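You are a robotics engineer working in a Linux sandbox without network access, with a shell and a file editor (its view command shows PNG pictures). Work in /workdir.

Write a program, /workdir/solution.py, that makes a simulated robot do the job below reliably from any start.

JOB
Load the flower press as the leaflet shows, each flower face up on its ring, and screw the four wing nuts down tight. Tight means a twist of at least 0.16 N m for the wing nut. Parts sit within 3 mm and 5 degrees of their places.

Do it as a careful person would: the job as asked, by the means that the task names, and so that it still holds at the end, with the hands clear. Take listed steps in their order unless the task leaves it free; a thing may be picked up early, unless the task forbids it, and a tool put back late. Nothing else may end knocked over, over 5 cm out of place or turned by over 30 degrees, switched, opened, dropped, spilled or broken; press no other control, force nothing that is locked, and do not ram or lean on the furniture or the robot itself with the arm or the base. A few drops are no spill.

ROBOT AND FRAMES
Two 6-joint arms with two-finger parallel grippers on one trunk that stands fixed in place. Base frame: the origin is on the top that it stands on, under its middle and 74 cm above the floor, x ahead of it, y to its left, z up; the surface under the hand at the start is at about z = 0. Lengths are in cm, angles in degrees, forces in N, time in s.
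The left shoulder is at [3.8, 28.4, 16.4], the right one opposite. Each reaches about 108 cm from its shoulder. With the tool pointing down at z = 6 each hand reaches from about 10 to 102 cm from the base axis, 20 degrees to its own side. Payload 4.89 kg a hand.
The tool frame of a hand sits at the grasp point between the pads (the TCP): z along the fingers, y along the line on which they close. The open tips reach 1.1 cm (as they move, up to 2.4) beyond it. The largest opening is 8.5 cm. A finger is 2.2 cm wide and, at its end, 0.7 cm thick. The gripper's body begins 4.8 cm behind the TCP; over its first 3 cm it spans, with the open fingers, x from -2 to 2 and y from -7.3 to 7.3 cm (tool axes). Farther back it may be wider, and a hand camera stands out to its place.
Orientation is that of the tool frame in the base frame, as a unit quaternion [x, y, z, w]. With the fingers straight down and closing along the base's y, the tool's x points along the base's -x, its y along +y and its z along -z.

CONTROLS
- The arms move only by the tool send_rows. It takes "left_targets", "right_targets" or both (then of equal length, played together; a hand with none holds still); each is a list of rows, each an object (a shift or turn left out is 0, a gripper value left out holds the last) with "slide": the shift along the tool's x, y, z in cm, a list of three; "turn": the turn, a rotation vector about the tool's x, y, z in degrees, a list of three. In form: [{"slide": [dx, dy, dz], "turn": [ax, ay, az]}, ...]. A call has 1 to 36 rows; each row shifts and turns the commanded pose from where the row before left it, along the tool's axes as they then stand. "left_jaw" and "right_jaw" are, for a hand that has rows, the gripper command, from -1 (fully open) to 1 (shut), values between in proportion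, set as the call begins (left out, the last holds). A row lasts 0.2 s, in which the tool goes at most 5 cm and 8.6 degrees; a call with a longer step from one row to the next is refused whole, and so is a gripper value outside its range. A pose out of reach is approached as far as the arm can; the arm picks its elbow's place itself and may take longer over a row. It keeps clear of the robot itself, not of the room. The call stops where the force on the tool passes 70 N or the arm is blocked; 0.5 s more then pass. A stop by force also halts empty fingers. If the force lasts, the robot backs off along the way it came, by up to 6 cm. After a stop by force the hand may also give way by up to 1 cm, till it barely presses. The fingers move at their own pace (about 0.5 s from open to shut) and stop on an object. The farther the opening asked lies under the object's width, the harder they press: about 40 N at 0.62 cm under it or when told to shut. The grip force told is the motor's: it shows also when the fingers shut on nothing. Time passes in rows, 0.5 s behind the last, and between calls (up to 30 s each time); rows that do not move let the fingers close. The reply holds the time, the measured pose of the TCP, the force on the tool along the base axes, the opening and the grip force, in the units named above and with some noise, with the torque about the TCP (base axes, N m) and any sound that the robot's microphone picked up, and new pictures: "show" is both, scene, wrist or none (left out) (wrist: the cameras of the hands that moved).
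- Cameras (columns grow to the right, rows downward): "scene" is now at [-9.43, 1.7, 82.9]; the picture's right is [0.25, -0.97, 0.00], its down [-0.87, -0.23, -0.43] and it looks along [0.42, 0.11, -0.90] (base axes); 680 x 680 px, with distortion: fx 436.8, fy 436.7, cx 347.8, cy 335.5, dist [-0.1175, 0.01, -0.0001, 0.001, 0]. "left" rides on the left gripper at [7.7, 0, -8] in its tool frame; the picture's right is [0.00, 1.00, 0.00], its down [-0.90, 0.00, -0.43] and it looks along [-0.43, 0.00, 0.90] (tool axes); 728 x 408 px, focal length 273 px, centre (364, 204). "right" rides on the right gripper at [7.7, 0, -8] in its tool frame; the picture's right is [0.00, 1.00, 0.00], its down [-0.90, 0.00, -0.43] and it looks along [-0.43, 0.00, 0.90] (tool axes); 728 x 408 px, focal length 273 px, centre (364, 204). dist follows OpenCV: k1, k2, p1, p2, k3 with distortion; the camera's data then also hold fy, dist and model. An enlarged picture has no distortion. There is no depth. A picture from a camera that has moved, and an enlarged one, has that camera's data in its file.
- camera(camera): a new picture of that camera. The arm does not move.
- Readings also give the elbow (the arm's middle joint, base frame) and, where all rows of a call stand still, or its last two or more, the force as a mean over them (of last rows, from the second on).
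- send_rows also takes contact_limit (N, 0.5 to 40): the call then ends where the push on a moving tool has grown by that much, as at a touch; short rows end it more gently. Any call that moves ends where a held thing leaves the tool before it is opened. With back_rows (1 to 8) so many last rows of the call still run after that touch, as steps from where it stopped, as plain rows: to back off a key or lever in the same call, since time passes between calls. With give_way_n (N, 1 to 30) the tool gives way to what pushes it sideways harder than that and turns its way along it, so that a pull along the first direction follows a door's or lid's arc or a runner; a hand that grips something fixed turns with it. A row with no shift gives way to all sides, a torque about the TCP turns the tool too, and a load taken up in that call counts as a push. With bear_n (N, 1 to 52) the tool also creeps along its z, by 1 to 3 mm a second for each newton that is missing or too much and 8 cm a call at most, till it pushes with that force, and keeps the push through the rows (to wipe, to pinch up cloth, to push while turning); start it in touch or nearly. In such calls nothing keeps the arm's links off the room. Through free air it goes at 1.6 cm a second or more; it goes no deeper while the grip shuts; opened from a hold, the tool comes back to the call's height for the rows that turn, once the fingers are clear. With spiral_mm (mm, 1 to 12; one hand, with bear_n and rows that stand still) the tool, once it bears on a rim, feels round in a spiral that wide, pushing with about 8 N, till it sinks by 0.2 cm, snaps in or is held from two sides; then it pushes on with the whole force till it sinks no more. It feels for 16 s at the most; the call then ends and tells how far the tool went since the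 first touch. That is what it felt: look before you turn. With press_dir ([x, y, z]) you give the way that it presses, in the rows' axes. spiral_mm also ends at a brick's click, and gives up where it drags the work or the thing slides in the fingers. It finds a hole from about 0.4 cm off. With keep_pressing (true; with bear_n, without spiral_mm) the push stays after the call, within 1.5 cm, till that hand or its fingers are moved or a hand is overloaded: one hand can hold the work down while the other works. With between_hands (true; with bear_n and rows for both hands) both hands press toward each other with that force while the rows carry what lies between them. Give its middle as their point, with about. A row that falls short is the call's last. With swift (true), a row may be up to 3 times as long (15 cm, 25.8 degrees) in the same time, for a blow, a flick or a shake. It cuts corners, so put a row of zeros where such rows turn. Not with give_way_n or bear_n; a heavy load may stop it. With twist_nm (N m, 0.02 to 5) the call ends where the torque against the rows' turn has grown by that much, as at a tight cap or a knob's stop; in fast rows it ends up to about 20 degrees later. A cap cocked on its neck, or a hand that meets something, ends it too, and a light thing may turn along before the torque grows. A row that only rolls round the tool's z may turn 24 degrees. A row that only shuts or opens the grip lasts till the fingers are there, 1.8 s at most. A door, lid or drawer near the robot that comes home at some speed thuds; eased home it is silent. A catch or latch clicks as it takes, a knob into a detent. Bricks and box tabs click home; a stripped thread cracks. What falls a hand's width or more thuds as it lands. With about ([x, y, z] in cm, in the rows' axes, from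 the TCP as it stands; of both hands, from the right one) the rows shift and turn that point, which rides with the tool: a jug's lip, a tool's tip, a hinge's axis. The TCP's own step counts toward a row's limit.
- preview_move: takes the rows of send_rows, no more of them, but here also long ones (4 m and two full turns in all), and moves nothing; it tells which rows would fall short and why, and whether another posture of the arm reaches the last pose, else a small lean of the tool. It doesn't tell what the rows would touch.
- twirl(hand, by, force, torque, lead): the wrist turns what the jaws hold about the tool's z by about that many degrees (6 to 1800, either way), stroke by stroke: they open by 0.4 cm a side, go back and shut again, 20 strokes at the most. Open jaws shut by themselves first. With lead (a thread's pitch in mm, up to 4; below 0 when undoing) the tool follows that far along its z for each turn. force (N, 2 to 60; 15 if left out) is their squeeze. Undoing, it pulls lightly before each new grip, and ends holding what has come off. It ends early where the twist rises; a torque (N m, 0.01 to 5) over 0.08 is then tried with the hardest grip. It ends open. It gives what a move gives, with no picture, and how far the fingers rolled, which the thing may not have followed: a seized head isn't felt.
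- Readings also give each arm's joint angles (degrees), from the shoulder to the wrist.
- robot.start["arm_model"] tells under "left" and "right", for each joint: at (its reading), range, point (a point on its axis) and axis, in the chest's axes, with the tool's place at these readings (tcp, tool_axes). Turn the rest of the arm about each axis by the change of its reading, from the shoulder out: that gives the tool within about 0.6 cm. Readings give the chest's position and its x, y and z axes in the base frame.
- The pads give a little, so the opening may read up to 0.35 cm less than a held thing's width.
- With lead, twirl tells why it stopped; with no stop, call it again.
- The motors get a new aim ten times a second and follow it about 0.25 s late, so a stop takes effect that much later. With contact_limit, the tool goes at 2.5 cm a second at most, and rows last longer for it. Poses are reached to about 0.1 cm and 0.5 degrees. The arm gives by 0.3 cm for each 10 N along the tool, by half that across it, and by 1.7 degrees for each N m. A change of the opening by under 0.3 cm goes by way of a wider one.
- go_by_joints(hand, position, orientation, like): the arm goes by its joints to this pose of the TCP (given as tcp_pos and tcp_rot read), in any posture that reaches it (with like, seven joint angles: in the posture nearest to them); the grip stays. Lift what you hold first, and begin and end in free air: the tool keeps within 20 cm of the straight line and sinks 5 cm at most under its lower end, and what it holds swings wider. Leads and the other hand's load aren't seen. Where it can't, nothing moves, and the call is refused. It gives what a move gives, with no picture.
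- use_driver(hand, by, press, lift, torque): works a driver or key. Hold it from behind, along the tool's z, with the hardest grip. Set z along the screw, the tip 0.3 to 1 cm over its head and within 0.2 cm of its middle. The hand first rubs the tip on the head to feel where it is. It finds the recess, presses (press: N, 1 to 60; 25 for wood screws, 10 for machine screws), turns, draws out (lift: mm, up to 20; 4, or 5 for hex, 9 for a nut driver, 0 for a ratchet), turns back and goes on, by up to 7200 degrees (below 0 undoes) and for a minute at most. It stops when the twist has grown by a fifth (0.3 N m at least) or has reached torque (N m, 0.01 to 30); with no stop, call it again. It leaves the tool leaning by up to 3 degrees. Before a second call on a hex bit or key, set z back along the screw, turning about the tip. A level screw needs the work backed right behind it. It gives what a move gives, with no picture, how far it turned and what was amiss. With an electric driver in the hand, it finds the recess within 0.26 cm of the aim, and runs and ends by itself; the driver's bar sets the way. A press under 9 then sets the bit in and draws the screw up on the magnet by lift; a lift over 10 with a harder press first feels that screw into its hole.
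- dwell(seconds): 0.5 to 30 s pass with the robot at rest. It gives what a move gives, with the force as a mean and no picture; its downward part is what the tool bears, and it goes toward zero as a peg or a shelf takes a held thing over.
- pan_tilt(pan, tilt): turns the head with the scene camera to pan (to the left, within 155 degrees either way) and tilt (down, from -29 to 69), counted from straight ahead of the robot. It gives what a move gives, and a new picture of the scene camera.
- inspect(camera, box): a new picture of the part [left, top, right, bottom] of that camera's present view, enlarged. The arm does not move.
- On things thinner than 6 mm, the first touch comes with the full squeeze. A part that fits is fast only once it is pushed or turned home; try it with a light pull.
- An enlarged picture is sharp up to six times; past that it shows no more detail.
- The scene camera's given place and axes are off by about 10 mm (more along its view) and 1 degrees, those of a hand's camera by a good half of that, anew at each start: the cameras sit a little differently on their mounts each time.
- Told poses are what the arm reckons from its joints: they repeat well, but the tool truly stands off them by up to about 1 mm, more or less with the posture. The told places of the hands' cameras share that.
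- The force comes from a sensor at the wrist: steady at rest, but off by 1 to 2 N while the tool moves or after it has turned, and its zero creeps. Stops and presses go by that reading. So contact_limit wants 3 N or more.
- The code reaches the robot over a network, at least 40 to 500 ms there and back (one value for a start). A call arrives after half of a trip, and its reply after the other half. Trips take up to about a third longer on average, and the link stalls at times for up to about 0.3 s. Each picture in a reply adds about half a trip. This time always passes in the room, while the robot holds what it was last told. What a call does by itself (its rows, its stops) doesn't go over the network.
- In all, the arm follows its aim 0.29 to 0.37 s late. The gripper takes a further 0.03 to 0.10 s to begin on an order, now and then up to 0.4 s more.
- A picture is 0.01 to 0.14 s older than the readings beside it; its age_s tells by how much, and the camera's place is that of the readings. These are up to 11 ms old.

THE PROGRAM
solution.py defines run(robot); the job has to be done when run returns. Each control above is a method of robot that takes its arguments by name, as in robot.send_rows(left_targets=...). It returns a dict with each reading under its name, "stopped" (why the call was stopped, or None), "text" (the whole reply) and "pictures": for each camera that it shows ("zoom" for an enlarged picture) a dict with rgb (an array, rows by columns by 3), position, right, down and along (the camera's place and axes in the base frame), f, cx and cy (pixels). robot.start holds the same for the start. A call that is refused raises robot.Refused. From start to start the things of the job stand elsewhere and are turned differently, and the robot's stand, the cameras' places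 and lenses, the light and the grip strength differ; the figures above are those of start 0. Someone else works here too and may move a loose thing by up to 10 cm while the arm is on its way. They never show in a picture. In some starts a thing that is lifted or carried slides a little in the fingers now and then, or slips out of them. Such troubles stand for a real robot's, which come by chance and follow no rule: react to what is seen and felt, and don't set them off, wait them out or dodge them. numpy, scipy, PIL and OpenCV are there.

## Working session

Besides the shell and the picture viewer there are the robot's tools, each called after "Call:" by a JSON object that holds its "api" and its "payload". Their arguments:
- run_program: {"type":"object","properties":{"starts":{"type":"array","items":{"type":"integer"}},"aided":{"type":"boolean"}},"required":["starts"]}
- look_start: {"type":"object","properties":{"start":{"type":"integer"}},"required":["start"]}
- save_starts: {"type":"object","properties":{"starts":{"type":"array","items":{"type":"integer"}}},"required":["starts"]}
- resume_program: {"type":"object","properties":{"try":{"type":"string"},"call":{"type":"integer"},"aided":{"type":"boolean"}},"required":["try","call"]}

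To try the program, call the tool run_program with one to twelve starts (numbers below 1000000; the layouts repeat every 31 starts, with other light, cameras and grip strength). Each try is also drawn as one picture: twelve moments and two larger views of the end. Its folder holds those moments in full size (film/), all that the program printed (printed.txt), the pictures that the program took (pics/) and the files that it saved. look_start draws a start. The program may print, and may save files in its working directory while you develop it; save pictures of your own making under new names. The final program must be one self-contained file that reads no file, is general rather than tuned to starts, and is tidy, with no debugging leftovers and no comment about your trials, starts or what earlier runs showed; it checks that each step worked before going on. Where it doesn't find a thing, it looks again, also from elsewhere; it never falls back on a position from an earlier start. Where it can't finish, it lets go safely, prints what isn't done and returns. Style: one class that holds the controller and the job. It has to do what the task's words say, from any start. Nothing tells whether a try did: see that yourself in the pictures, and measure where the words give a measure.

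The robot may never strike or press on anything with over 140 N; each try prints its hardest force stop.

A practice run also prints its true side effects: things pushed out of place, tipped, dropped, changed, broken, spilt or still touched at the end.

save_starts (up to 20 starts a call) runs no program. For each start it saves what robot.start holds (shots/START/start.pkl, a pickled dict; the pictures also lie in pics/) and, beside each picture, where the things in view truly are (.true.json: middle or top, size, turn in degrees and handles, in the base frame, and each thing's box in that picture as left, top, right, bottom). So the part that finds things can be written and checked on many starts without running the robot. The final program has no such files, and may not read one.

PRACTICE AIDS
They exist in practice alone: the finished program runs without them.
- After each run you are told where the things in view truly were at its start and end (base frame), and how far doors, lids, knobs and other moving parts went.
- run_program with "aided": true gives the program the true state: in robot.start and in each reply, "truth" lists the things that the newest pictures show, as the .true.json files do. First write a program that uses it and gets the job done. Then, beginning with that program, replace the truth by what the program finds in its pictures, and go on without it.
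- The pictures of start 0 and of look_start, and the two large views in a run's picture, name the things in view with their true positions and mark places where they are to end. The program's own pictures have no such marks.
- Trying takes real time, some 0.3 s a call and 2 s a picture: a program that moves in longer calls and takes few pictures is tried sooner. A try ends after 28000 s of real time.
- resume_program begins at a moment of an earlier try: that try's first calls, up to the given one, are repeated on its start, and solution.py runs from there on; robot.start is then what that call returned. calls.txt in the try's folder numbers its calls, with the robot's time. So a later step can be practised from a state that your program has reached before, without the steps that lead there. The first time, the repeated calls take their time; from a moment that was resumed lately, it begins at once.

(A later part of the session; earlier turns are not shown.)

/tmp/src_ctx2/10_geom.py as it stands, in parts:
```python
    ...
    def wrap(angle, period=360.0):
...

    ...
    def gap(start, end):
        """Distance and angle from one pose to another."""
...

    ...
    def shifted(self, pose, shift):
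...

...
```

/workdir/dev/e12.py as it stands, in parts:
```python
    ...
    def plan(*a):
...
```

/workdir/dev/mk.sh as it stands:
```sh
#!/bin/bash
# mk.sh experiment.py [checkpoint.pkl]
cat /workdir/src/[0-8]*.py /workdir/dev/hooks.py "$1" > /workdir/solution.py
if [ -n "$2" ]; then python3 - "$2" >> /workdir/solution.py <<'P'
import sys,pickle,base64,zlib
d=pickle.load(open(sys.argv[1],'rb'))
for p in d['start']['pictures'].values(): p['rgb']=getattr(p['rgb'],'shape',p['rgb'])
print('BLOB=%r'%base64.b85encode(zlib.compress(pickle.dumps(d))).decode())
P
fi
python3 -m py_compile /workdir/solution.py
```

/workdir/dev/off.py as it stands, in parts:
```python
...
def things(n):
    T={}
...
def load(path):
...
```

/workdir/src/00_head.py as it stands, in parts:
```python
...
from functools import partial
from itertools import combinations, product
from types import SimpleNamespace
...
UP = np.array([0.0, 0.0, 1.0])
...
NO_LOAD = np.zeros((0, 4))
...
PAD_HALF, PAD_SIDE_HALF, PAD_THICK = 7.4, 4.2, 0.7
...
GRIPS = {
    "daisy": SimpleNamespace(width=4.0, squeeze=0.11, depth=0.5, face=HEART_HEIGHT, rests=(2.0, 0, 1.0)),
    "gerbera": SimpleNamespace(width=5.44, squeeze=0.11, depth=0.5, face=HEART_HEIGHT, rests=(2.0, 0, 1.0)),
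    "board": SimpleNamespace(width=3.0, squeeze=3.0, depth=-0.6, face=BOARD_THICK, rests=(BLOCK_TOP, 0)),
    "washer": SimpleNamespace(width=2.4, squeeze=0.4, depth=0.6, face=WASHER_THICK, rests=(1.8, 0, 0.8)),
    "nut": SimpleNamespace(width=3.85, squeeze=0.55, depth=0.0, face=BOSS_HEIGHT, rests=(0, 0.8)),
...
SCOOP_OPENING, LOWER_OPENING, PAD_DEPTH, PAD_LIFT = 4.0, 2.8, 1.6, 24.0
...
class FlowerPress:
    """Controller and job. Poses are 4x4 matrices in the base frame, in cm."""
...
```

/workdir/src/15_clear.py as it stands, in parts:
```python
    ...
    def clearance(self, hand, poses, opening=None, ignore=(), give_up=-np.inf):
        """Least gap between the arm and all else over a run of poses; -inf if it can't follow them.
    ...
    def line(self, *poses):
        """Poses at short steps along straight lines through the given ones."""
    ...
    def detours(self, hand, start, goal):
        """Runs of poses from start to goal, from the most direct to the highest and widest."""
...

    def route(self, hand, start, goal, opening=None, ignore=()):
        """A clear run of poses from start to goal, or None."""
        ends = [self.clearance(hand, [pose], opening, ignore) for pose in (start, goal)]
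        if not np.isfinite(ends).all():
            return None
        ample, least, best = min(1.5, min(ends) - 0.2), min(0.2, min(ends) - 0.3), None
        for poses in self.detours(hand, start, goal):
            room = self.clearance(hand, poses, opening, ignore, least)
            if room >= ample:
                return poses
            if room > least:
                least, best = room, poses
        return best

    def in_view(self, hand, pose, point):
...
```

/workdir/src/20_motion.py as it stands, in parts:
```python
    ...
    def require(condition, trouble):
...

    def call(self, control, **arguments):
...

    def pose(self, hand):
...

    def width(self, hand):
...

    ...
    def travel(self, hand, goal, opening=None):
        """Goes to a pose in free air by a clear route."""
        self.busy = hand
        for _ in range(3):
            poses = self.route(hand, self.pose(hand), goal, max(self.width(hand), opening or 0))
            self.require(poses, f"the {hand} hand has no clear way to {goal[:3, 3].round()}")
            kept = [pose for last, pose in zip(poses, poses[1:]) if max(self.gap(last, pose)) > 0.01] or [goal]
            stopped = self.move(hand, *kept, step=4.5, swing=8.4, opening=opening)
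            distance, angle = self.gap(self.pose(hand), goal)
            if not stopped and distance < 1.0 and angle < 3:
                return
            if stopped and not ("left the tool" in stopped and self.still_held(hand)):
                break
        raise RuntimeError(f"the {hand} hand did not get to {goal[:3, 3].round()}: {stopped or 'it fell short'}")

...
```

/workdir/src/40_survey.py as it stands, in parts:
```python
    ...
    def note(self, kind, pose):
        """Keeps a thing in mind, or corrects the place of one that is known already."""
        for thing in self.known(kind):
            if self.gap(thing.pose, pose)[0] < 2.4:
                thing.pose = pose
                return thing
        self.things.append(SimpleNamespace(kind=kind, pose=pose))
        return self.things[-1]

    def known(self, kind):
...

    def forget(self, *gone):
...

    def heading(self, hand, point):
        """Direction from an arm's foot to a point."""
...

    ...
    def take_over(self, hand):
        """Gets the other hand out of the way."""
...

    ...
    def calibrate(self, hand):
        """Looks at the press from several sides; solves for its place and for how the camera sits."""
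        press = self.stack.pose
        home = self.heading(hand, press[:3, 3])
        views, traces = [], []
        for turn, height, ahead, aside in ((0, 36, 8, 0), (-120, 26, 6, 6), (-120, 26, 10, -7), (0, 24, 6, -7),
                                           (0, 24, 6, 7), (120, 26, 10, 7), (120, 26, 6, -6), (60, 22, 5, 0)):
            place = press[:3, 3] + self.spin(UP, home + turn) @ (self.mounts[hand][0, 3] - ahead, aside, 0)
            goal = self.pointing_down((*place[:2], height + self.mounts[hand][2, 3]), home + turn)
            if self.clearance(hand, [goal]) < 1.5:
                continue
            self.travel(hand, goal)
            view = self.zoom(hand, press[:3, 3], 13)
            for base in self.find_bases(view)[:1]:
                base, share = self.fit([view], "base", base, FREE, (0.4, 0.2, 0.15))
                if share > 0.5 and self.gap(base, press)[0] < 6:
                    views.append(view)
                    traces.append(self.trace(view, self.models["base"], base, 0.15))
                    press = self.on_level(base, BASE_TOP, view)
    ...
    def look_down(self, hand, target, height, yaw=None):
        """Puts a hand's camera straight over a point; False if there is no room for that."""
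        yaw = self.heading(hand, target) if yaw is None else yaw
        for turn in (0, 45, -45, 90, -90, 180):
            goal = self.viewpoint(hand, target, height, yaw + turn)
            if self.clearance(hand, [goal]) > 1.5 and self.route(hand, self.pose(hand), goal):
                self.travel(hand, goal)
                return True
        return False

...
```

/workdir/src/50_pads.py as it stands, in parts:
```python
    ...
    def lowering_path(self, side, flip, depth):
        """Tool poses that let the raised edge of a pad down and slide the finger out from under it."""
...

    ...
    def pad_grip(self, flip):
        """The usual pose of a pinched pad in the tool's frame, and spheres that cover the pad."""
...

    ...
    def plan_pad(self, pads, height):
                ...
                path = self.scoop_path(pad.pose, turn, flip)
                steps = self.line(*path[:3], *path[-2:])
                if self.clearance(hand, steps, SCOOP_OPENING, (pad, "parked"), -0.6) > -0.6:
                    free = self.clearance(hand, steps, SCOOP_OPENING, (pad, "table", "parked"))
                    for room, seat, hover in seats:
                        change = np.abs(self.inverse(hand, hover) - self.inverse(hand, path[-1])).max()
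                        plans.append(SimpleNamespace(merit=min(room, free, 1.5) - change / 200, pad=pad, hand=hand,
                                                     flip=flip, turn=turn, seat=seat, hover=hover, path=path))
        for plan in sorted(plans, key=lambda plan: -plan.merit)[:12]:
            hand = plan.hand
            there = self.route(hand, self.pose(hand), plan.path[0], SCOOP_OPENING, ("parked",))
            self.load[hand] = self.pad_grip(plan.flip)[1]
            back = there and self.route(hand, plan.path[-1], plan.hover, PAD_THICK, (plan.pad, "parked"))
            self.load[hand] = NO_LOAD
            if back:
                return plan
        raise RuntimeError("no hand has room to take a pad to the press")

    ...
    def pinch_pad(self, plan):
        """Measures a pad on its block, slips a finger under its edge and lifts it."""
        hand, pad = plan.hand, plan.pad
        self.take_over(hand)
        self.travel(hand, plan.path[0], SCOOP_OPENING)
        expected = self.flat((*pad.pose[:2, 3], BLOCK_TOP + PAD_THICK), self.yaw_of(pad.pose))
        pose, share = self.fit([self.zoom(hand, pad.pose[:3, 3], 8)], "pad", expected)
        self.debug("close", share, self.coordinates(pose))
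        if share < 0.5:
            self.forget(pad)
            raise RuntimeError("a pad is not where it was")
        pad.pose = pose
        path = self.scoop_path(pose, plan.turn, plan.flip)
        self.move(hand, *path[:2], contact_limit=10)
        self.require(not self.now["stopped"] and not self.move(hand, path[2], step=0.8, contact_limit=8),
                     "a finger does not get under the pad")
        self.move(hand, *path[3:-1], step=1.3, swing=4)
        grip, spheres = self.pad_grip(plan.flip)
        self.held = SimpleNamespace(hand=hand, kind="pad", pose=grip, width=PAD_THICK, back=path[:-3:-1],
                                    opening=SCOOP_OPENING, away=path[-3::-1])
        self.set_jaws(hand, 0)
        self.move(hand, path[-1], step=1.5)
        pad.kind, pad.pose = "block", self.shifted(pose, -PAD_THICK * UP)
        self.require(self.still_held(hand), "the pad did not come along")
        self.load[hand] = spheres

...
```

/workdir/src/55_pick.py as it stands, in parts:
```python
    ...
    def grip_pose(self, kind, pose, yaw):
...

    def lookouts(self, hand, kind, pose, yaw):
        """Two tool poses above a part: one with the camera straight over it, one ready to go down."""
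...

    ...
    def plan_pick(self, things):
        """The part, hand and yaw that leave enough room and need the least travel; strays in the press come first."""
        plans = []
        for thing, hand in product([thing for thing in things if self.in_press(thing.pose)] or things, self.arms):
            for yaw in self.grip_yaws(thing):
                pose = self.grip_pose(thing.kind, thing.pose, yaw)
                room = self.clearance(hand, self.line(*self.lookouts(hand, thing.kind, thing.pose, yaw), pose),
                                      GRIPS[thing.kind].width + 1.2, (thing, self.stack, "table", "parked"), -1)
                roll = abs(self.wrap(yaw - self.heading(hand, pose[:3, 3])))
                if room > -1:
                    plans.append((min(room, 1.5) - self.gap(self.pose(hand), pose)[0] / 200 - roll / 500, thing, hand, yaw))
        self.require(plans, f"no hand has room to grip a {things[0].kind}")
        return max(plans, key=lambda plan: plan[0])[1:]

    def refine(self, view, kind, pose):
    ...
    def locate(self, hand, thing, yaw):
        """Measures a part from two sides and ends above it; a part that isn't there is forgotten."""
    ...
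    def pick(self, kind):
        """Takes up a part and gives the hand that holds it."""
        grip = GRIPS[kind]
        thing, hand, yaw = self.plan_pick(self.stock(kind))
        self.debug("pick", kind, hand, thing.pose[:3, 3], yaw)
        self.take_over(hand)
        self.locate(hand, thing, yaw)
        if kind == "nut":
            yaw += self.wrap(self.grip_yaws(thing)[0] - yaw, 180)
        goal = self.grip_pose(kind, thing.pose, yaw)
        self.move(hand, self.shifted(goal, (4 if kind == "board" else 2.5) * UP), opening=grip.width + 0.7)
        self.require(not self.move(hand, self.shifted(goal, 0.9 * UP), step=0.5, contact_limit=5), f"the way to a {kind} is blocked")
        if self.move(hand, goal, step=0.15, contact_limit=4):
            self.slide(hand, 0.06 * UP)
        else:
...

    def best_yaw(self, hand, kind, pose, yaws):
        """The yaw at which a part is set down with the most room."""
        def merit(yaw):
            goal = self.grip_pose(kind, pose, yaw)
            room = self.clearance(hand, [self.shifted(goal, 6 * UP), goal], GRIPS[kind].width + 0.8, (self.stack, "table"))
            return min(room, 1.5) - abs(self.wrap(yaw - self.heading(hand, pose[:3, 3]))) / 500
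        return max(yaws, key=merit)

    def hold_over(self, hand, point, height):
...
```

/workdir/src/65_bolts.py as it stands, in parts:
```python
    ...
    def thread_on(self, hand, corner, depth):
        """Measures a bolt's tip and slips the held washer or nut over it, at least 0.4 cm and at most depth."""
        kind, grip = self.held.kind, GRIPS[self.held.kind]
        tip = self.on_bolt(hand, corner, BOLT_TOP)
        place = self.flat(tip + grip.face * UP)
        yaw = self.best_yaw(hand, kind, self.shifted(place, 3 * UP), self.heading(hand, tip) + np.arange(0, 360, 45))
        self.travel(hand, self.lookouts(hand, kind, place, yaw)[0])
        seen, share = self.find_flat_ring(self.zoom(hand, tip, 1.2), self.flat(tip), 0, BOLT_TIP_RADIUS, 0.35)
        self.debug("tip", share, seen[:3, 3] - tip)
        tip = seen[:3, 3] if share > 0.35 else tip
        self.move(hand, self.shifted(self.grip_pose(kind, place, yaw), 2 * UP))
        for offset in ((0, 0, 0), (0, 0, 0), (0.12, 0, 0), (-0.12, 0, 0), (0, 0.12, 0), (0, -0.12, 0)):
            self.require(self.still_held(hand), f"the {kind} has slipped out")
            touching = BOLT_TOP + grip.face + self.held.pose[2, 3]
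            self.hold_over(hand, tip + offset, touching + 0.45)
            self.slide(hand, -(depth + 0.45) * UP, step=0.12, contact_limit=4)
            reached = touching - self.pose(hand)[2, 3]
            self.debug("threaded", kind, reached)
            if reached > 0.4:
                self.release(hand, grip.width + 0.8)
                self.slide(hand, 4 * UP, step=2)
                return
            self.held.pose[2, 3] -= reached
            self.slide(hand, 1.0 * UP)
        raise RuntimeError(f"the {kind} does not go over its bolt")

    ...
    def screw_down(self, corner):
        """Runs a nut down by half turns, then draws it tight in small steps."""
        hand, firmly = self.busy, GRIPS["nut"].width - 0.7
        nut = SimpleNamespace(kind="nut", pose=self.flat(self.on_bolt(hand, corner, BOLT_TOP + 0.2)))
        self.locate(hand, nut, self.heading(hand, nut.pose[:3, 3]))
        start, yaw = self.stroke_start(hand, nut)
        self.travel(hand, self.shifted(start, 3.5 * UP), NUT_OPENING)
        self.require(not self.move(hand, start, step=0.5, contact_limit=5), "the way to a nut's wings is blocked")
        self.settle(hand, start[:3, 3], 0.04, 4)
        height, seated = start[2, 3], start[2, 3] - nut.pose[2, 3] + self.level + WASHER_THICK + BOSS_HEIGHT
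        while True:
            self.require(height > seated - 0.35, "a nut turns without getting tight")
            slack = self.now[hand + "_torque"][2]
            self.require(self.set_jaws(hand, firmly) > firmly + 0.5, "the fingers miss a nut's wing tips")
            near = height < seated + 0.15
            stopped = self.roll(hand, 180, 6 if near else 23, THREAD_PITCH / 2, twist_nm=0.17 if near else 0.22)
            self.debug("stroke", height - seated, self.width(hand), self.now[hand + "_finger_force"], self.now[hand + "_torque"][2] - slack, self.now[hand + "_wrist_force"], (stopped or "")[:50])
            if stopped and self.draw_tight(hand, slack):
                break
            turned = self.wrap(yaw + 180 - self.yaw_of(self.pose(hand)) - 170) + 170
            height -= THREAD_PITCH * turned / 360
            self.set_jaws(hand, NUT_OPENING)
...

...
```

```bash
cd /workdir; python3 - <<'P'
def sub(p,a,b,n=1):
    p='/workdir/src/'+p; s=open(p).read(); assert s.count(a)>=1,(p,a); open(p,'w').write(s.replace(a,b) if n==0 else s.replace(a,b,n))
sub('15_clear.py','''    def route(self, hand, start, goal, opening=None, ignore=()):
        """A clear run of poses from start to goal, or None."""
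        ends = [self.clearance(hand, [pose], opening, ignore) for pose in (start, goal)]
        if not np.isfinite(ends).all():
            return None
        ample, least, best = min(1.5, min(ends) - 0.2), min(0.2, min(ends) - 0.3), None
        for poses in self.detours(hand, start, goal):
            room = self.clearance(hand, poses, opening, ignore, least)
            if room >= ample:
                return poses
            if room > least:
                least, best = room, poses
        return best
''','''    def routes(self, hand, start, goal, opening=None, ignore=()):
        """Clear runs of poses from start to goal: those with ample room, then the tight ones."""
        ends = [self.clearance(hand, [pose], opening, ignore) for pose in (start, goal)]
        ample, least, tight = min(1.5, min(ends) - 0.2), min(0.2, min(ends) - 0.3), []
        for poses in self.detours(hand, start, goal) if np.isfinite(ends).all() else ():
            room = self.clearance(hand, poses, opening, ignore, least)
            if room >= ample:
                yield poses
            elif room > least:
                tight.append((room, poses))
        yield from (poses for _, poses in sorted(tight, key=lambda route: -route[0]))

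    def in_reach(self, hand, poses):
        """Whether the robot itself finds that the arm can go through these poses from where it stands."""
        turns = [sum(np.multiply(self.gap(*pair), (1, 0.5))) for pair in zip(poses, poses[1:])]
        kept = list(range(len(poses)))
        while len(kept) > 36:
            kept.pop(1 + int(np.argmin([sum(turns[before:after]) for before, after in zip(kept, kept[2:])])))
        rows = self.rows(self.pose(hand), [poses[index] for index in kept], np.inf, np.inf)
        try:
            text = self.call("preview_move", **{hand + "_targets": rows})["text"]
        except self.robot.Refused:
            return False
        if "fall short" in text: self.debug("preview", hand, poses[-1][:3, 3], text[:150])
        return "fall short" not in text

    def way_to(self, hand, goal, *onward, opening=None):
        """A clear route to goal that the arm can follow, and follow on from there; or None."""
        routes = islice(self.routes(hand, self.pose(hand), goal, opening), 1 if onward else 5)
        return next((poses for poses in routes if self.in_reach(hand, poses[1:] + list(onward))), None)
''')
sub('00_head.py','from itertools import combinations, product','from itertools import combinations, islice, product')
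sub('20_motion.py','''            poses = self.route(hand, self.pose(hand), goal, max(self.width(hand), opening or 0))
''','''            poses = self.way_to(hand, goal, opening=max(self.width(hand), opening or 0))
''')
sub('40_survey.py','''            if self.clearance(hand, [goal]) > 1.5 and self.route(hand, self.pose(hand), goal):''','''            if self.clearance(hand, [goal]) > 1.5 and self.way_to(hand, goal):''')
sub('40_survey.py','''            if self.clearance(hand, [goal]) < 1.5:
                continue''','''            if self.clearance(hand, [goal]) < 1.5 or not self.way_to(hand, goal):
                continue''')
sub('40_survey.py','''        """Keeps a thing in mind, or corrects the place of one that is known already."""
''','''        """Keeps a thing in mind, or corrects the place of one that is known already."""
        if kind in ("pad", "board"):
            self.forget(*[block for block in self.known("block") if self.gap(block.pose, pose)[0] < 4])
''')
sub('50_pads.py','''        for plan in sorted(plans, key=lambda plan: -plan.merit)[:12]:
            hand = plan.hand
            there = self.route(hand, self.pose(hand), plan.path[0], SCOOP_OPENING, ("parked",))
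            self.load[hand] = self.pad_grip(plan.flip)[1]
            back = there and self.route(hand, plan.path[-1], plan.hover, PAD_THICK, (plan.pad, "parked"))
            self.load[hand] = NO_LOAD
            if back:
                return plan
''','''        for plan in sorted(plans, key=lambda plan: -plan.merit)[:30]:
            hand = plan.hand
            self.take_over(hand)
            self.load[hand] = self.pad_grip(plan.flip)[1]
            carry = next(self.routes(hand, plan.path[-1], plan.hover, PAD_THICK, (plan.pad,)), None)
            self.load[hand] = NO_LOAD
            lowering = self.lowering_path(self.shifted(plan.seat, -0.3 * UP - 0.5 * plan.seat[:3, 0]), plan.flip, PAD_DEPTH)
            if carry and self.way_to(hand, *plan.path, *carry[1:], *lowering, opening=SCOOP_OPENING):
                return plan
''')
sub('50_pads.py','''        hand, pad = plan.hand, plan.pad
        self.take_over(hand)
''','''        hand, pad = plan.hand, plan.pad
''')
sub('55_pick.py','''        self.require(plans, f"no hand has room to grip a {things[0].kind}")
        return max(plans, key=lambda plan: plan[0])[1:]
''','''        for _, thing, hand, yaw, path in sorted(plans, key=lambda plan: -plan[0]):
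            self.take_over(hand)
            if self.way_to(hand, *path):
                return thing, hand, yaw
        raise RuntimeError(f"no hand has room to grip a {things[0].kind}")
''')
sub('55_pick.py','''                pose = self.grip_pose(thing.kind, thing.pose, yaw)
                room = self.clearance(hand, self.line(*self.lookouts(hand, thing.kind, thing.pose, yaw), pose),
                                      GRIPS[thing.kind].width + 1.2, (thing, self.stack, "table", "parked"), -1)
                roll = abs(self.wrap(yaw - self.heading(hand, pose[:3, 3])))
                if room > -1:
                    plans.append((min(room, 1.5) - self.gap(self.pose(hand), pose)[0] / 200 - roll / 500, thing, hand, yaw))
''','''                path = [*self.lookouts(hand, thing.kind, thing.pose, yaw), self.grip_pose(thing.kind, thing.pose, yaw)]
                room = self.clearance(hand, self.line(*path), GRIPS[thing.kind].width + 1.2,
                                      (thing, self.stack, "table", "parked"), -1)
                roll = abs(self.wrap(yaw - self.heading(hand, thing.pose[:3, 3])))
                merit = min(room, 1.5) - self.gap(self.pose(hand), path[0])[0] / 200 - roll / 500
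                if room > -1:
                    plans.append((merit, thing, hand, yaw, path))
''')
sub('55_pick.py','''        self.debug("pick", kind, hand, thing.pose[:3, 3], yaw)
        self.take_over(hand)
''','''        self.debug("pick", kind, hand, thing.pose[:3, 3], yaw)
''')
sub('55_pick.py','''    def best_yaw(self, hand, kind, pose, yaws):
        """The yaw at which a part is set down with the most room."""
        def merit(yaw):
            goal = self.grip_pose(kind, pose, yaw)
            room = self.clearance(hand, [self.shifted(goal, 6 * UP), goal], GRIPS[kind].width + 0.8, (self.stack, "table"))
            return min(room, 1.5) - abs(self.wrap(yaw - self.heading(hand, pose[:3, 3]))) / 500
        return max(yaws, key=merit)
''','''    def best_yaw(self, hand, kind, pose, yaws, measuring=False):
        """The yaw that leaves the most room at a place in the press; measuring needs room for a look from above."""
        def path(yaw):
            goal = self.grip_pose(kind, pose, yaw)
            return [*self.lookouts(hand, kind, pose, yaw)[:measuring], self.shifted(goal, 7 * UP), goal]

        def merit(yaw):
            room = self.clearance(hand, path(yaw), GRIPS[kind].width + 0.8, (self.stack, "table"))
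            return min(room, 1.5) - abs(self.wrap(yaw - self.heading(hand, pose[:3, 3]))) / 500

        for yaw in sorted(yaws, key=merit, reverse=True):
            if self.way_to(hand, *path(yaw)):
                return yaw
        raise RuntimeError(f"the {hand} hand has no room at the place for a {kind}")
''')
sub('65_bolts.py','''        yaw = self.best_yaw(hand, kind, self.shifted(place, 3 * UP), self.heading(hand, tip) + np.arange(0, 360, 45))
''','''        yaw = self.best_yaw(hand, kind, self.shifted(place, UP), self.heading(hand, tip) + np.arange(0, 360, 45), True)
''')
sub('65_bolts.py','''        self.locate(hand, nut, self.heading(hand, nut.pose[:3, 3]))
''','''        yaws = self.heading(hand, nut.pose[:3, 3]) + np.arange(0, 360, 45)
        self.locate(hand, nut, self.best_yaw(hand, "nut", self.shifted(nut.pose, 3 * UP), yaws, True))
''')
P
grep -n "self.route(" src/*.py; dev/mk.sh dev/full.py
```

```text
(no output)
```

```bash
cd /workdir; sed -i 's/self.best_yaw(hand, kind, self.shifted(place, UP)/self.best_yaw(hand, kind, self.shifted(place, 3 * UP)/' src/65_bolts.py; dev/mk.sh dev/full.py
```

```text
(no output)
```

Call:
{"api": "run_program", "payload": {"starts": [0,1,2,3,4,5]}}

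```text
start 0: the program ran to its end; ended at 701 s after 662 calls; force stops 0; side effects: none; picture: runs/041_start0/film.png
truly, at the start (base frame, cm): blotter pad middle [25.0, 32.4, 2.9], turned -75.0 degrees; blotter pad middle [25.8, 52.3, 2.9], turned -108.0 degrees; blotter pad middle [48.2, 42.5, 2.9], turned -101.0 degrees; daisy head middle [46.7, 19.1, 2.3], turned -91.0 degrees; daisy head middle [46.5, 11.9, 2.3], turned -91.0 degrees; daisy head middle [46.4, 4.7, 2.3], turned -91.0 degrees; daisy head middle [46.2, -2.5, 2.3], turned -91.0 degrees; gerbera head middle [46.1, -10.5, 2.3], turned -91.0 degrees; press top board middle [24.1, -7.6, 4.6], turned -68.0 degrees; washer middle [25.0, -22.2, 1.9], turned -90.0 degrees; washer middle [30.0, -22.2, 1.9], turned -90.0 degrees; washer middle [35.0, -22.2, 1.9], turned -90.0 degrees; washer middle [40.0, -22.2, 1.9], turned -90.0 degrees; wing nut middle [43.5, -34.9, 1.0], turned 174.0 degrees; wing nut middle [53.5, -26.6, 1.0], turned -13.0 degrees; wing nut middle [10.9, -22.8, 1.0], turned 160.0 degrees
truly, at the end (base frame, cm): blotter pad middle [30.7, 13.0, 4.5], turned -90.0 degrees; blotter pad middle [30.5, 13.0, 2.1], turned -90.0 degrees; blotter pad middle [30.5, 13.0, 3.3], turned 90.0 degrees; daisy head middle [33.5, 15.9, 2.7], turned -16.0 degrees; press top board middle [30.6, 12.9, 7.0], turned -90.0 degrees; washer middle [24.3, 19.2, 6.2], turned -19.0 degrees; washer middle [36.7, 6.8, 6.2], turned -35.0 degrees; washer middle [24.3, 6.8, 6.2], turned -26.0 degrees; washer middle [36.8, 19.2, 6.2], turned -43.0 degrees; wing nut middle [36.7, 6.8, 8.1], turned 148.0 degrees; wing nut middle [36.7, 19.2, 8.1], turned -27.0 degrees; wing nut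 middle [10.9, -22.8, 1.0], turned 160.0 degrees; wing nut middle [24.3, 6.8, 8.1], turned -21.0 degrees; rest block middle [48.2, 42.5, 1.3], turned -101.0 degrees; rest block middle [25.8, 52.3, 1.3], turned -108.0 degrees; rest block middle [25.0, 32.4, 1.3], turned -75.0 degrees
Trying again: no hand has room to grip a nut
Trying again: no hand has room to grip a nut
Trying again: no hand has room to grip a nut
Trying again: no hand has room to grip a nut
Trying again: no hand has room to grip a nut
Stopped: no hand has room to grip a nut. Not done: putting on the wing nuts, tightening wing nut 1, tightening wing nut 2, tightening wing nut 3, tightening wing nut 4.

start 1: the program ran to its end; ended at 706 s after 587 calls; force stops 0; side effects: none; picture: runs/041_start1/film.png
truly, at the start (base frame, cm): blotter pad middle [21.0, 21.7, 2.9], turned -108.0 degrees; blotter pad middle [27.1, 46.5, 2.9], turned -72.0 degrees; blotter pad middle [49.8, 29.8, 2.9], turned -77.0 degrees; daisy head middle [45.7, 9.1, 2.3], turned -86.0 degrees; daisy head middle [46.2, 2.0, 2.3], turned -86.0 degrees; daisy head middle [46.6, -5.2, 2.3], turned -86.0 degrees; daisy head middle [47.1, -12.4, 2.3], turned -86.0 degrees; gerbera head middle [47.5, -20.4, 2.3], turned -86.0 degrees; press top board middle [17.8, -13.2, 4.6], turned -108.0 degrees; washer middle [32.1, -34.3, 1.9], turned -100.0 degrees; washer middle [37.0, -35.2, 1.9], turned -100.0 degrees; washer middle [41.9, -36.0, 1.9], turned -100.0 degrees; washer middle [46.8, -36.8, 1.9], turned -100.0 degrees; wing nut middle [34.1, -16.5, 1.0], turned -32.0 degrees; leaflet middle [62.2, -2.2, 13.3], turned -89.0 degrees; peg board middle [46.6, -5.6, 1.0], turned -86.0 degrees
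truly, at the end (base frame, cm): blotter pad middle [30.5, 2.8, 2.1], turned 180.0 degrees; blotter pad middle [30.5, 3.0, 4.5], turned 1.0 degrees; blotter pad middle [30.4, 3.0, 3.3], turned -180.0 degrees; daisy head middle [33.5, 5.9, 2.7], turned -101.0 degrees; press top board middle [30.5, 3.1, 7.0], turned -180.0 degrees; washer middle [24.3, -3.2, 6.2], turned -25.0 degrees; washer middle [36.7, 9.2, 6.2], turned -29.0 degrees; washer middle [36.7, -3.2, 6.2], turned -33.0 degrees; washer middle [24.3, 9.2, 6.2], turned -15.0 degrees; wing nut middle [11.9, -30.8, 1.0], turned 92.0 degrees; wing nut middle [36.7, 9.2, 8.1], turned -31.0 degrees; wing nut middle [25.5, -43.7, 1.0], turned 125.0 degrees; rest block middle [27.1, 46.5, 1.3], turned -72.0 degrees; parts board middle [39.0, -38.3, 0.9], turned -100.0 degrees; clay plant pot middle [63.0, 55.0, 7.0], turned -90.0 degrees; rest block middle [49.8, 29.8, 1.3], turned -77.0 degrees
Trying again: a nut is not where it was
Trying again: a nut is not where it was
Trying again: no hand has room to grip a nut
Trying again: no hand has room to grip a nut
Trying again: no hand has room to grip a nut
Trying again: no hand has room to grip a nut
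Stopped: no hand has room to grip a nut. Not done: putting on the wing nuts, tightening wing nut 1, tightening wing nut 2, tightening wing nut 3, tightening wing nut 4.

start 2: the program ran to its end; ended at 789 s after 692 calls; force stops 0; side effects: none; picture: runs/041_start2/film.png
truly, at the start (base frame, cm): blotter pad middle [23.9, 30.7, 2.9], turned -123.0 degrees; blotter pad middle [30.0, 55.9, 2.9], turned -102.0 degrees; blotter pad middle [49.0, 36.5, 2.9], turned -99.0 degrees; daisy head middle [44.4, 20.2, 2.3], turned -94.0 degrees; daisy head middle [43.9, 13.0, 2.3], turned -94.0 degrees; daisy head middle [43.4, 5.8, 2.3], turned -94.0 degrees; daisy head middle [42.9, -1.3, 2.3], turned -94.0 degrees; gerbera head middle [42.3, -9.3, 2.3], turned -94.0 degrees; press top board middle [23.7, -8.0, 4.6], turned -72.0 degrees; washer middle [20.5, -23.4, 1.9], turned -89.0 degrees; washer middle [25.5, -23.3, 1.9], turned -89.0 degrees; washer middle [30.5, -23.2, 1.9], turned -89.0 degrees; washer middle [35.5, -23.0, 1.9], turned -89.0 degrees; wing nut middle [41.1, -16.8, 1.0], turned -102.0 degrees; wing nut middle [38.2, -37.1, 1.0], turned -32.0 degrees; wing nut middle [30.4, -39.6, 1.0], turned -133.0 degrees
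truly, at the end (base frame, cm): blotter pad middle [30.5, 12.9, 2.1], turned 0.0 degrees; blotter pad middle [30.5, 13.1, 3.3], turned -90.0 degrees; blotter pad middle [30.5, 12.8, 4.5], turned 90.0 degrees; daisy head middle [33.4, 15.9, 2.7], turned -19.0 degrees; daisy head middle [27.5, 16.0, 2.7], turned -107.0 degrees; press top board middle [30.5, 13.0, 7.0], turned -90.0 degrees; washer middle [20.5, -23.4, 1.9], turned -89.0 degrees; washer middle [36.7, 6.8, 6.2], turned -38.0 degrees; washer middle [24.2, 6.8, 6.2], turned -27.0 degrees; washer middle [36.7, 19.3, 6.2], turned -32.0 degrees; wing nut middle [41.1, -16.8, 1.0], turned -102.0 degrees; wing nut middle [38.2, -37.1, 1.0], turned -32.0 degrees; wing nut middle [30.4, -39.6, 1.0], turned -133.0 degrees; wing nut middle [46.3, -20.2, 1.0], turned 147.0 degrees; rest block middle [30.0, 55.9, 1.3], turned -102.0 degrees; rest block middle [49.0, 36.5, 1.3], turned -99.0 degrees
Trying again: the pad did not come along
Trying again: the daisy has slipped out
Trying again: the daisy has slipped out
Trying again: the daisy has slipped out
Trying again: the daisy has slipped out
Trying again: no hand has room to grip a washer
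Trying again: no hand has room to grip a washer
Trying again: no hand has room to grip a washer
Trying again: no hand has room to grip a washer
Trying again: no hand has room to grip a washer
Stopped: no hand has room to grip a washer. Not done: the washers, putting on the wing nuts, tightening wing nut 1, tightening wing nut 2, tightening wing nut 3, tightening wing nut 4.

start 3: the program ran to its end; ended at 191 s after 140 calls; force stops 0; side effects: none; picture: runs/041_start3/film.png
truly, at the start (base frame, cm): blotter pad middle [19.7, 20.2, 2.9], turned -107.0 degrees; blotter pad middle [23.6, 46.1, 2.9], turned -57.0 degrees; blotter pad middle [46.6, 33.3, 2.9], turned -107.0 degrees; daisy head middle [45.2, 15.1, 2.3], turned -90.0 degrees; daisy head middle [45.2, 7.9, 2.3], turned -90.0 degrees; daisy head middle [45.3, 0.7, 2.3], turned -90.0 degrees; daisy head middle [45.3, -6.5, 2.3], turned -90.0 degrees; gerbera head middle [45.4, -14.5, 2.3], turned -90.0 degrees; press top board middle [32.7, -14.3, 4.6], turned -87.0 degrees; washer middle [26.4, -30.3, 1.9], turned -90.0 degrees; washer middle [31.4, -30.4, 1.9], turned -90.0 degrees; washer middle [36.4, -30.4, 1.9], turned -90.0 degrees; washer middle [41.4, -30.4, 1.9], turned -90.0 degrees; wing nut middle [46.1, -21.2, 1.0], turned -21.0 degrees; wing nut middle [16.0, -9.0, 1.0], turned 30.0 degrees; wing nut middle [32.0, -42.5, 1.0], turned 82.0 degrees
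truly, at the end (base frame, cm): blotter pad middle [19.7, 20.2, 2.9], turned -107.0 degrees; blotter pad middle [23.6, 46.1, 2.9], turned -57.0 degrees; blotter pad middle [46.6, 33.3, 2.9], turned -107.0 degrees; daisy head middle [45.2, 15.1, 2.3], turned -90.0 degrees; daisy head middle [45.2, 7.9, 2.3], turned -90.0 degrees; daisy head middle [45.3, 0.7, 2.3], turned -90.0 degrees; daisy head middle [45.3, -6.5, 2.3], turned -90.0 degrees; gerbera head middle [45.4, -14.5, 2.3], turned -90.0 degrees; press top board middle [32.7, -14.3, 4.6], turned -87.0 degrees; washer middle [26.4, -30.3, 1.9], turned -90.0 degrees; washer middle [31.4, -30.4, 1.9], turned -90.0 degrees; washer middle [36.4, -30.4, 1.9], turned -90.0 degrees; washer middle [41.4, -30.4, 1.9], turned -90.0 degrees; wing nut middle [46.1, -21.2, 1.0], turned -21.0 degrees; wing nut middle [16.0, -9.0, 1.0], turned 30.0 degrees; wing nut middle [32.0, -42.5, 1.0], turned 82.0 degrees
Trying again: no hand has room to take a pad to the press
Trying again: no hand has room to take a pad to the press
Trying again: no hand has room to take a pad to the press
Trying again: no hand has room to take a pad to the press
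Trying again: no hand has room to take a pad to the press
Stopped: no hand has room to take a pad to the press. Not done: the first pad, the daisies, the second pad, the gerbera, the third pad, the top board, the washers, putting on the wing nuts, tightening wing nut 1, tightening wing nut 2, tightening wing nut 3, tightening wing nut 4.

start 4: the program ran to its end; ended at 1184 s after 968 calls; force stops 0; side effects: none; picture: runs/041_start4/film.png
truly, at the start (base frame, cm): blotter pad middle [20.8, 29.6, 2.9], turned -108.0 degrees; blotter pad middle [24.5, 50.8, 2.9], turned -127.0 degrees; blotter pad middle [48.3, 40.2, 2.9], turned -107.0 degrees; daisy head middle [45.7, 20.2, 2.3], turned -89.0 degrees; daisy head middle [45.9, 13.0, 2.3], turned -89.0 degrees; daisy head middle [46.1, 5.8, 2.3], turned -89.0 degrees; daisy head middle [46.2, -1.4, 2.3], turned -89.0 degrees; gerbera head middle [46.4, -9.4, 2.3], turned -89.0 degrees; press top board middle [31.5, -4.3, 4.6], turned -82.0 degrees; washer middle [24.1, -21.2, 1.9], turned -86.0 degrees; washer middle [29.1, -20.9, 1.9], turned -86.0 degrees; washer middle [34.1, -20.5, 1.9], turned -86.0 degrees; washer middle [39.1, -20.2, 1.9], turned -86.0 degrees; wing nut middle [19.6, -32.8, 1.0], turned 2.0 degrees; wing nut middle [45.8, -23.7, 1.0], turned -168.0 degrees; wing nut middle [5.2, -9.7, 1.0], turned -164.0 degrees
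truly, at the end (base frame, cm): blotter pad middle [30.5, 13.0, 3.3], turned 0.0 degrees; blotter pad middle [30.5, 13.1, 2.1], turned -90.0 degrees; blotter pad middle [30.5, 13.1, 4.5], turned 90.0 degrees; press top board middle [30.6, 13.0, 7.0], turned -90.0 degrees; washer middle [36.7, 19.2, 6.7], turned -29.0 degrees; washer middle [36.6, 19.2, 6.5], turned -44.0 degrees; washer middle [36.7, 19.2, 6.1], turned -44.0 degrees; wing nut middle [19.6, -32.8, 1.0], turned 2.0 degrees; wing nut middle [45.8, -23.7, 1.0], turned -168.0 degrees; wing nut middle [5.2, -9.7, 1.0], turned -164.0 degrees; wing nut middle [12.7, -14.4, 1.0], turned 146.0 degrees; rest block middle [24.5, 50.8, 1.3], turned -127.0 degrees; rest block middle [48.3, 40.2, 1.3], turned -107.0 degrees; rest block middle [20.8, 29.6, 1.3], turned -108.0 degrees
Trying again: no loose washer is to be seen
Trying again: no loose washer is to be seen
Trying again: no loose washer is to be seen
Trying again: no loose washer is to be seen
Trying again: no loose washer is to be seen
Stopped: no loose washer is to be seen. Not done: the washers, putting on the wing nuts, tightening wing nut 1, tightening wing nut 2, tightening wing nut 3, tightening wing nut 4.

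start 5: the program ran to its end; ended at 195 s after 140 calls; force stops 0; side effects: none; picture: runs/041_start5/film.png
truly, at the start (base frame, cm): blotter pad middle [15.4, 21.7, 2.9], turned -102.0 degrees; blotter pad middle [25.7, 46.0, 2.9], turned -118.0 degrees; blotter pad middle [53.2, 28.7, 2.9], turned -83.0 degrees; daisy head middle [46.0, 13.8, 2.3], turned -90.0 degrees; daisy head middle [46.0, 6.6, 2.3], turned -90.0 degrees; daisy head middle [46.0, -0.6, 2.3], turned -90.0 degrees; daisy head middle [46.0, -7.8, 2.3], turned -90.0 degrees; gerbera head middle [46.0, -15.8, 2.3], turned -90.0 degrees; press top board middle [32.2, -13.5, 4.6], turned -101.0 degrees; washer middle [28.7, -31.7, 1.9], turned -93.0 degrees; washer middle [33.7, -32.0, 1.9], turned -93.0 degrees; washer middle [38.7, -32.2, 1.9], turned -93.0 degrees; washer middle [43.7, -32.4, 1.9], turned -93.0 degrees; wing nut middle [42.4, -38.4, 1.8], turned -129.0 degrees; wing nut middle [18.8, 0.4, 1.0], turned 38.0 degrees; wing nut middle [11.2, -17.4, 1.0], turned -125.0 degrees
truly, at the end (base frame, cm): blotter pad middle [15.4, 21.7, 2.9], turned -102.0 degrees; blotter pad middle [25.7, 46.0, 2.9], turned -118.0 degrees; blotter pad middle [53.2, 28.7, 2.9], turned -83.0 degrees; daisy head middle [46.0, 13.8, 2.3], turned -90.0 degrees; daisy head middle [46.0, 6.6, 2.3], turned -90.0 degrees; daisy head middle [46.0, -0.6, 2.3], turned -90.0 degrees; daisy head middle [46.0, -7.8, 2.3], turned -90.0 degrees; gerbera head middle [46.0, -15.8, 2.3], turned -90.0 degrees; press top board middle [32.2, -13.5, 4.6], turned -101.0 degrees; washer middle [28.7, -31.7, 1.9], turned -93.0 degrees; washer middle [33.7, -32.0, 1.9], turned -93.0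 degrees; washer middle [38.7, -32.2, 1.9], turned -93.0 degrees; washer middle [43.7, -32.4, 1.9], turned -93.0 degrees; wing nut middle [42.4, -38.4, 1.8], turned -129.0 degrees; wing nut middle [18.8, 0.4, 1.0], turned 38.0 degrees; wing nut middle [11.2, -17.4, 1.0], turned -125.0 degrees
Trying again: no hand has room to take a pad to the press
Trying again: no hand has room to take a pad to the press
Trying again: no hand has room to take a pad to the press
Trying again: no hand has room to take a pad to the press
Trying again: no hand has room to take a pad to the press
Stopped: no hand has room to take a pad to the press. Not done: the first pad, the daisies, the second pad, the gerbera, the third pad, the top board, the washers, putting on the wing nuts, tightening wing nut 1, tightening wing nut 2, tightening wing nut 3, tightening wing nut 4.
```

```bash
cd /workdir; for n in 0 1 2 3 5; do echo "== $n"; grep preview runs/041_start$n/log.txt | sed -e 's/.*\] preview//' | cut -c1-170 | awk '!s[$0]++' | head -8; done
```

```text
== 0
== 1
 left [30.53 12.67  7.39] left hand would fall short: row 35 (row 35: the arm would meet the robot's body; short by 0.3 cm and 0.0 degrees; another posture of the arm rea
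== 2
 left [30.43 22.56  5.49] left hand would fall short: row 35 (row 35: the arm would meet the robot's body; short by 0.4 cm and 2.0 degrees; another posture of the arm rea
 right [ 20.53 -23.49   3.76] right hand would fall short: row 18 (row 18: the arm would meet the robot's body; short by 0.6 cm and 0.0 degrees; no clear posture reaches 
 right [ 20.53 -23.49   3.76] right hand would fall short: row 22 (row 22: the arm would meet the robot's body; short by 0.4 cm and 0.0 degrees; no clear posture reaches 
 right [ 20.53 -23.49   3.76] right hand would fall short: row 17 (row 17: the arm would meet the robot's body; short by 0.6 cm and 0.0 degrees; no clear posture reaches 
 right [ 20.53 -23.49   3.76] right hand would fall short: row 22 (row 22: the arm would meet the robot's body; short by 0.7 cm and 0.0 degrees; no clear posture reaches 
 right [ 20.53 -23.49   3.76] right hand would fall short: row 22 (row 22: the arm would meet the robot's body; short by 0.6 cm and 0.0 degrees; no clear posture reaches 
== 3
== 5
```

```bash
cd /workdir; cat > dev/e16.py <<'P'
def run(robot):
    s=FlowerPress(robot)
    print(s.arms['left'].limits.tolist(), s.arms['right'].limits.tolist())
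    for pan in (90,-90,150,-150):
        robot.pan_tilt(pan=pan,tilt=30)
P
dev/mk.sh dev/e16.py; grep -n -B3 -A3 "SETBACK" runs/041_start2/log.txt | cut -c1-200 | head -70; sed -n 60,80p runs/041_start2/text.txt | cut -c1-420
```

```text
5-[126s #100] checkpoint s1
6-[126s #101] plan 0.713 left [23.72 30.49] 1 180 -89.925
7-[134s #104] close 0.956 [23.8  30.63  3.2   0.    0.   57.02]
8:[143s #109] SETBACK the pad did not come along
9-[152s #117] preview left [30.43 22.56  5.49] left hand would fall short: row 35 (row 35: the arm would meet the robot's body; short by 0.4 cm and 2.0 degrees; another posture of the arm reaches t
10-[152s #118] plan 0.173 left [22.52 29.51] 1 90 -89.925
11-[158s #121] close 0.978 [22.59 29.56  3.2   0.    0.   63.37]
--
35-[246s #186] gripped left [43.8, 12.95, 3.93] F [-0.6, 0.1, -0.4] T [-0.01, -0.05, -0.02] w 3.91 0.1 
36-[247s #188] in hand daisy 0.556 [-0.38 -0.03  0.    0.    0.   -0.  ]
37-[251s #193] in hand daisy 0.222 [ 0.27 -0.1   0.   -0.   -0.    0.  ]
38:[251s #193] SETBACK the daisy has slipped out
39-[251s #194] in hand daisy 0.0 [-0.  0.  0. -0. -0.  0.]
40-[260s #205] rings 0.956 [ 0.05 -0.09  0.    0.    0.   -0.14] [(np.float64(1.0), [0.01, 0.03]), (np.float64(0.47), [0.18, -0.11]), (np.float64(0.56), [0.28, 0.23]), (np.float64(0.53), [-0.41, 0.01]
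41-[260s #206] pick daisy left [43.77 12.89  2.3 ] 330
--
45-[279s #221] gripped left [43.77, 12.87, 3.89] F [0.4, 0.3, 0.1] T [-0.02, 0.03, -0.02] w 3.91 0.1 
46-[281s #223] in hand daisy 0.417 [-0.28  0.08  0.    0.    0.    0.  ]
47-[284s #228] in hand daisy 0.0 [ 0.3  -0.29 -0.   -0.   -0.   -0.  ]
48:[284s #228] SETBACK the daisy has slipped out
49-[284s #229] in hand daisy 0.222 [ 0.26 -0.41  0.   -0.   -0.   -0.  ]
50-[294s #240] rings 0.967 [ 0.05 -0.08  0.    0.    0.   -0.12] [(np.float64(1.0), [0.01, 0.03]), (np.float64(0.53), [0.13, -0.11]), (np.float64(0.58), [-0.22, 0.05]), (np.float64(0.53), [-0.39, -0.0
51-[294s #241] pick daisy left [43.74 12.85  2.3 ] 330
--
55-[312s #256] gripped left [43.77, 12.79, 3.84] F [-0.2, 0.6, -0.1] T [-0.1, -0.02, 0.02] w 3.91 0.1 
56-[313s #258] in hand daisy 0.417 [-0.31  0.04  0.    0.    0.   -0.  ]
57-[317s #263] in hand daisy 0.222 [ 0.3  -0.18  0.    0.    0.    0.  ]
58:[317s #263] SETBACK the daisy has slipped out
59-[317s #264] in hand daisy 0.556 [ 0.04 -0.16  0.    0.    0.    0.  ]
60-[332s #278] rings 0.967 [ 0.06 -0.09  0.    0.    0.   -0.15] [(np.float64(1.0), [0.02, 0.03]), (np.float64(0.42), [-0.08, -0.14]), (np.float64(0.44), [0.03, 0.16]), (np.float64(0.42), [-0.25, -0.0
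61-[332s #279] pick daisy left [43.77 12.8   2.3 ] 330
--
65-[349s #294] gripped left [43.69, 12.68, 4.07] F [0.5, -0.1, 0.2] T [0.03, 0.07, 0.0] w 3.89 0.1 
66-[351s #296] in hand daisy 0.417 [-0.2  0.1  0.  -0.  -0.   0. ]
67-[354s #301] in hand daisy 0.0 [ 0.2  -0.25  0.    0.    0.    0.  ]
68:[354s #301] SETBACK the daisy has slipped out
69-[354s #302] in hand daisy 0.222 [ 0.14 -0.32  0.    0.    0.    0.  ]
70-[364s #313] rings 0.956 [ 0.05 -0.08  0.    0.    0.   -0.14] [(np.float64(1.0), [0.02, 0.04]), (np.float64(0.42), [0.15, -0.02]), (np.float64(0.53), [0.1, 0.12]), (np.float64(0.5), [-0.37, -0.15])
71-[364s #314] pick daisy left [43.32  5.72  2.3 ] 300
--
169-[737s #620] bolts [(np.float64(0.64), [0.03, 0.03]), (np.float64(0.85), [-0.01, -0.01]), (np.float64(0.81), [-0.05, 0.0]), (np.float64(0.39), [0.64, 0.5])]
170-[737s #621] preview right [ 20.53 -23.49   3.76] right hand would fall short: row 18 (row 18: the arm would meet the robot's body; short by 0.6 cm and 0.0 degrees; no clear posture reaches the las
171-[737s #622] preview right [ 20.53 -23.49   3.76] right hand would fall short: row 22 (row 22: the arm would meet the robot's body; short by 0.4 cm and 0.0 degrees; no clear posture reaches the las
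172:[737s #622] SETBACK no hand has room to grip a washer
173-[745s #633] bolts [(np.float64(0.72), [0.02, 0.02]), (np.float64(0.86), [-0.03, -0.03]), (np.float64(0.79), [-0.06, -0.02]), (np.float64(0.21), [0.52, -0.06])]
174-[745s #634] preview right [ 20.53 -23.49   3.76] right hand would fall short: row 17 (row 17: the arm would meet the robot's body; short by 0.6 cm and 0.0 degrees; no clear posture reaches the las
175-[745s #635] preview right [ 20.53 -23.49   3.76] right hand would fall short: row 22 (row 22: the arm would meet the robot's body; short by 0.7 cm and 0.0 degrees; no clear posture reaches the las
176:[745s #635] SETBACK no hand has room to grip a washer
177-[754s #646] bolts [(np.float64(0.72), [0.02, 0.02]), (np.float64(0.83), [-0.02, -0.02]), (np.float64(0.78), [-0.06, -0.01]), (np.float64(0.29), [0.33, 0.03])]
178-[754s #647] preview right [ 20.53 -23.49   3.76] right hand would fall short: row 17 (row 17: the arm would meet the robot's body; short by 0.6 cm and 0.0 degrees; no clear posture reaches the las
179-[754s #648] preview right [ 20.53 -23.49   3.76] right hand would fall short: row 22 (row 22: the arm would meet the robot's body; short by 0.6 cm and 0.0 degrees; no clear posture reaches the las
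180:[754s #648] SETBACK no hand has room to grip a washer
181-[762s #659] bolts [(np.float64(0.72), [0.04, 0.05]), (np.float64(0.86), [-0.02, 0.0]), (np.float64(0.76), [-0.04, 0.01]), (np.float64(0.21), [0.23, -0.31])]
182-[762s #660] preview right [ 20.53 -23.49   3.76] right hand would fall short: row 17 (row 17: the arm would meet the robot's body; short by 0.6 cm and 0.0 degrees; no clear posture reaches the las
183-[762s #661] preview right [ 20.53 -23.49   3.76] right hand would fall short: row 22 (row 22: the arm would meet the robot's body; short by 0.6 cm and 0.0 degrees; no clear posture reaches the las
184:[762s #661] SETBACK no hand has room to grip a washer
185-[771s #672] bolts [(np.float64(0.71), [0.02, 0.04]), (np.float64(0.85), [-0.05, -0.02]), (np.float64(0.78), [-0.06, -0.01]), (np.float64(0.29), [0.3, 0.02])]
186-[771s #673] preview right [ 20.53 -23.49   3.76] right hand would fall short: row 17 (row 17: the arm would meet the robot's body; short by 0.6 cm and 0.0 degrees; no clear posture reaches the las
187-[771s #674] preview right [ 20.53 -23.49   3.76] right hand would fall short: row 22 (row 22: the arm would meet the robot's body; short by 0.6 cm and 0.0 degrees; no clear posture reaches the las
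188:[771s #674] SETBACK no hand has room to grip a washer
189-[780s #685] bolts [(np.float64(0.71), [-0.01, 0.01]), (np.float64(0.86), [-0.05, -0.02]), (np.float64(0.78), [-0.08, -0.01]), (np.float64(0.25), [0.13, -0.38])]
190-[780s #686] preview right [ 20.53 -23.49   3.76] right hand would fall short: row 17 (row 17: the arm would meet the robot's body; short by 0.6 cm and 0.0 degrees; no clear posture reaches the las
191-[780s #687] preview right [ 20.53 -23.49   3.76] right hand would fall short: row 22 (row 22: the arm would meet the robot's body; short by 0.6 cm and 0.0 degrees; no clear posture reaches the las
#60 send_rows {'left_targets': 18} l=[29.74, 7.4, 18.14] j=[36.8, -8.0, 0.0, 122.3, 114.2, 89.8, -133.1] w=8.51 F=[3.3, -0.9, -1.2] left joints allow a turn about the tool's z of: [40.0, -300.0]
#61 inspect {'camera': 'left', 'box': [39, 4, 555, 293]} 1.41 times; it has an f, cx and cy of its own
#62 preview_move {'left_targets': 7} l=None j=None w=None F=None every row is in reach
#63 preview_move {'left_targets': 7} l=None j=None w=None F=None every row is in reach
#64 send_rows {'left_targets': 5} l=[32.0, 20.17, 18.06] j=[16.6, -21.7, 0.0, 132.1, 110.7, 89.8, -153.2] w=8.51 F=[2.6, -1.5, -0.8] left joints allow a turn about the tool's z of: [20.0, -320.0]
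#65 inspect {'camera': 'left', 'box': [195, 53, 679, 324]} 1.50 times; it has an f, cx and cy of its own
#66 preview_move {'left_targets': 20} l=None j=None w=None F=None every row is in reach
#67 preview_move {'left_targets': 20} l=None j=None w=None F=None every row is in reach
#68 send_rows {'left_targets': 18} l=[26.91, 6.96, 15.99] j=[40.1, -8.2, 0.0, 126.0, 117.6, 90.1, -9.4] w=8.51 F=[0.8, -0.8, -1.2] left joints allow a turn about the tool's z of: [160.0, -180.0]
#69 inspect {'camera': 'left', 'box': [168, 0, 728, 314]} 1.30 times; it has an f, cx and cy of its own
#70 preview_move {'left_targets': 7} l=None j=None w=None F=None every row is in reach
#71 preview_move {'left_targets': 7} l=None j=None w=None F=None every row is in reach
#72 send_rows {'left_targets': 5} l=[36.76, 16.8, 16.09] j=[19.8, -9.9, 0.0, 127.2, 117.1, 90.2, -30.3] w=8.51 F=[1.3, -1.6, -0.2] left joints allow a turn about the tool's z of: [140.0, -200.0]
#73 inspect {'camera': 'left', 'box': [0, 0, 558, 313]} 1.30 times; it has an f, cx and cy of its own
#74 preview_move {'left_targets': 20} l=None j=None w=None F=None every row is in reach
#75 preview_move {'left_targets': 20} l=None j=None w=None F=None every row is in reach
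#76 send_rows {'left_targets': 18} l=[22.92, 13.65, 18.05] j=[35.2, -23.2, 0.0, 132.9, 109.7, 90.0, 105.7] w=8.51 F=[-1.3, 0.7, -0.4] left joints allow a turn about the tool's z of: [280.0, -70.0]
#77 inspect {'camera': 'left', 'box': [49, 54, 533, 325]} 1.50 times; it has an f, cx and cy of its own
#78 preview_move {'left_targets': 7} l=None j=None w=None F=None every row is in reach
#79 preview_move {'left_targets': 7} l=None j=None w=None F=None every row is in reach
#80 send_rows {'left_targets': 5} l=[36.29, 11.96, 18.1] j=[26.4, -6.9, 0.0, 121.5, 114.4, 89.9, 96.7] w=8.51 F=[-2.2, 0.3, -0.9] left joints allow a turn about the tool's z of: [270.0, -70.0]
```

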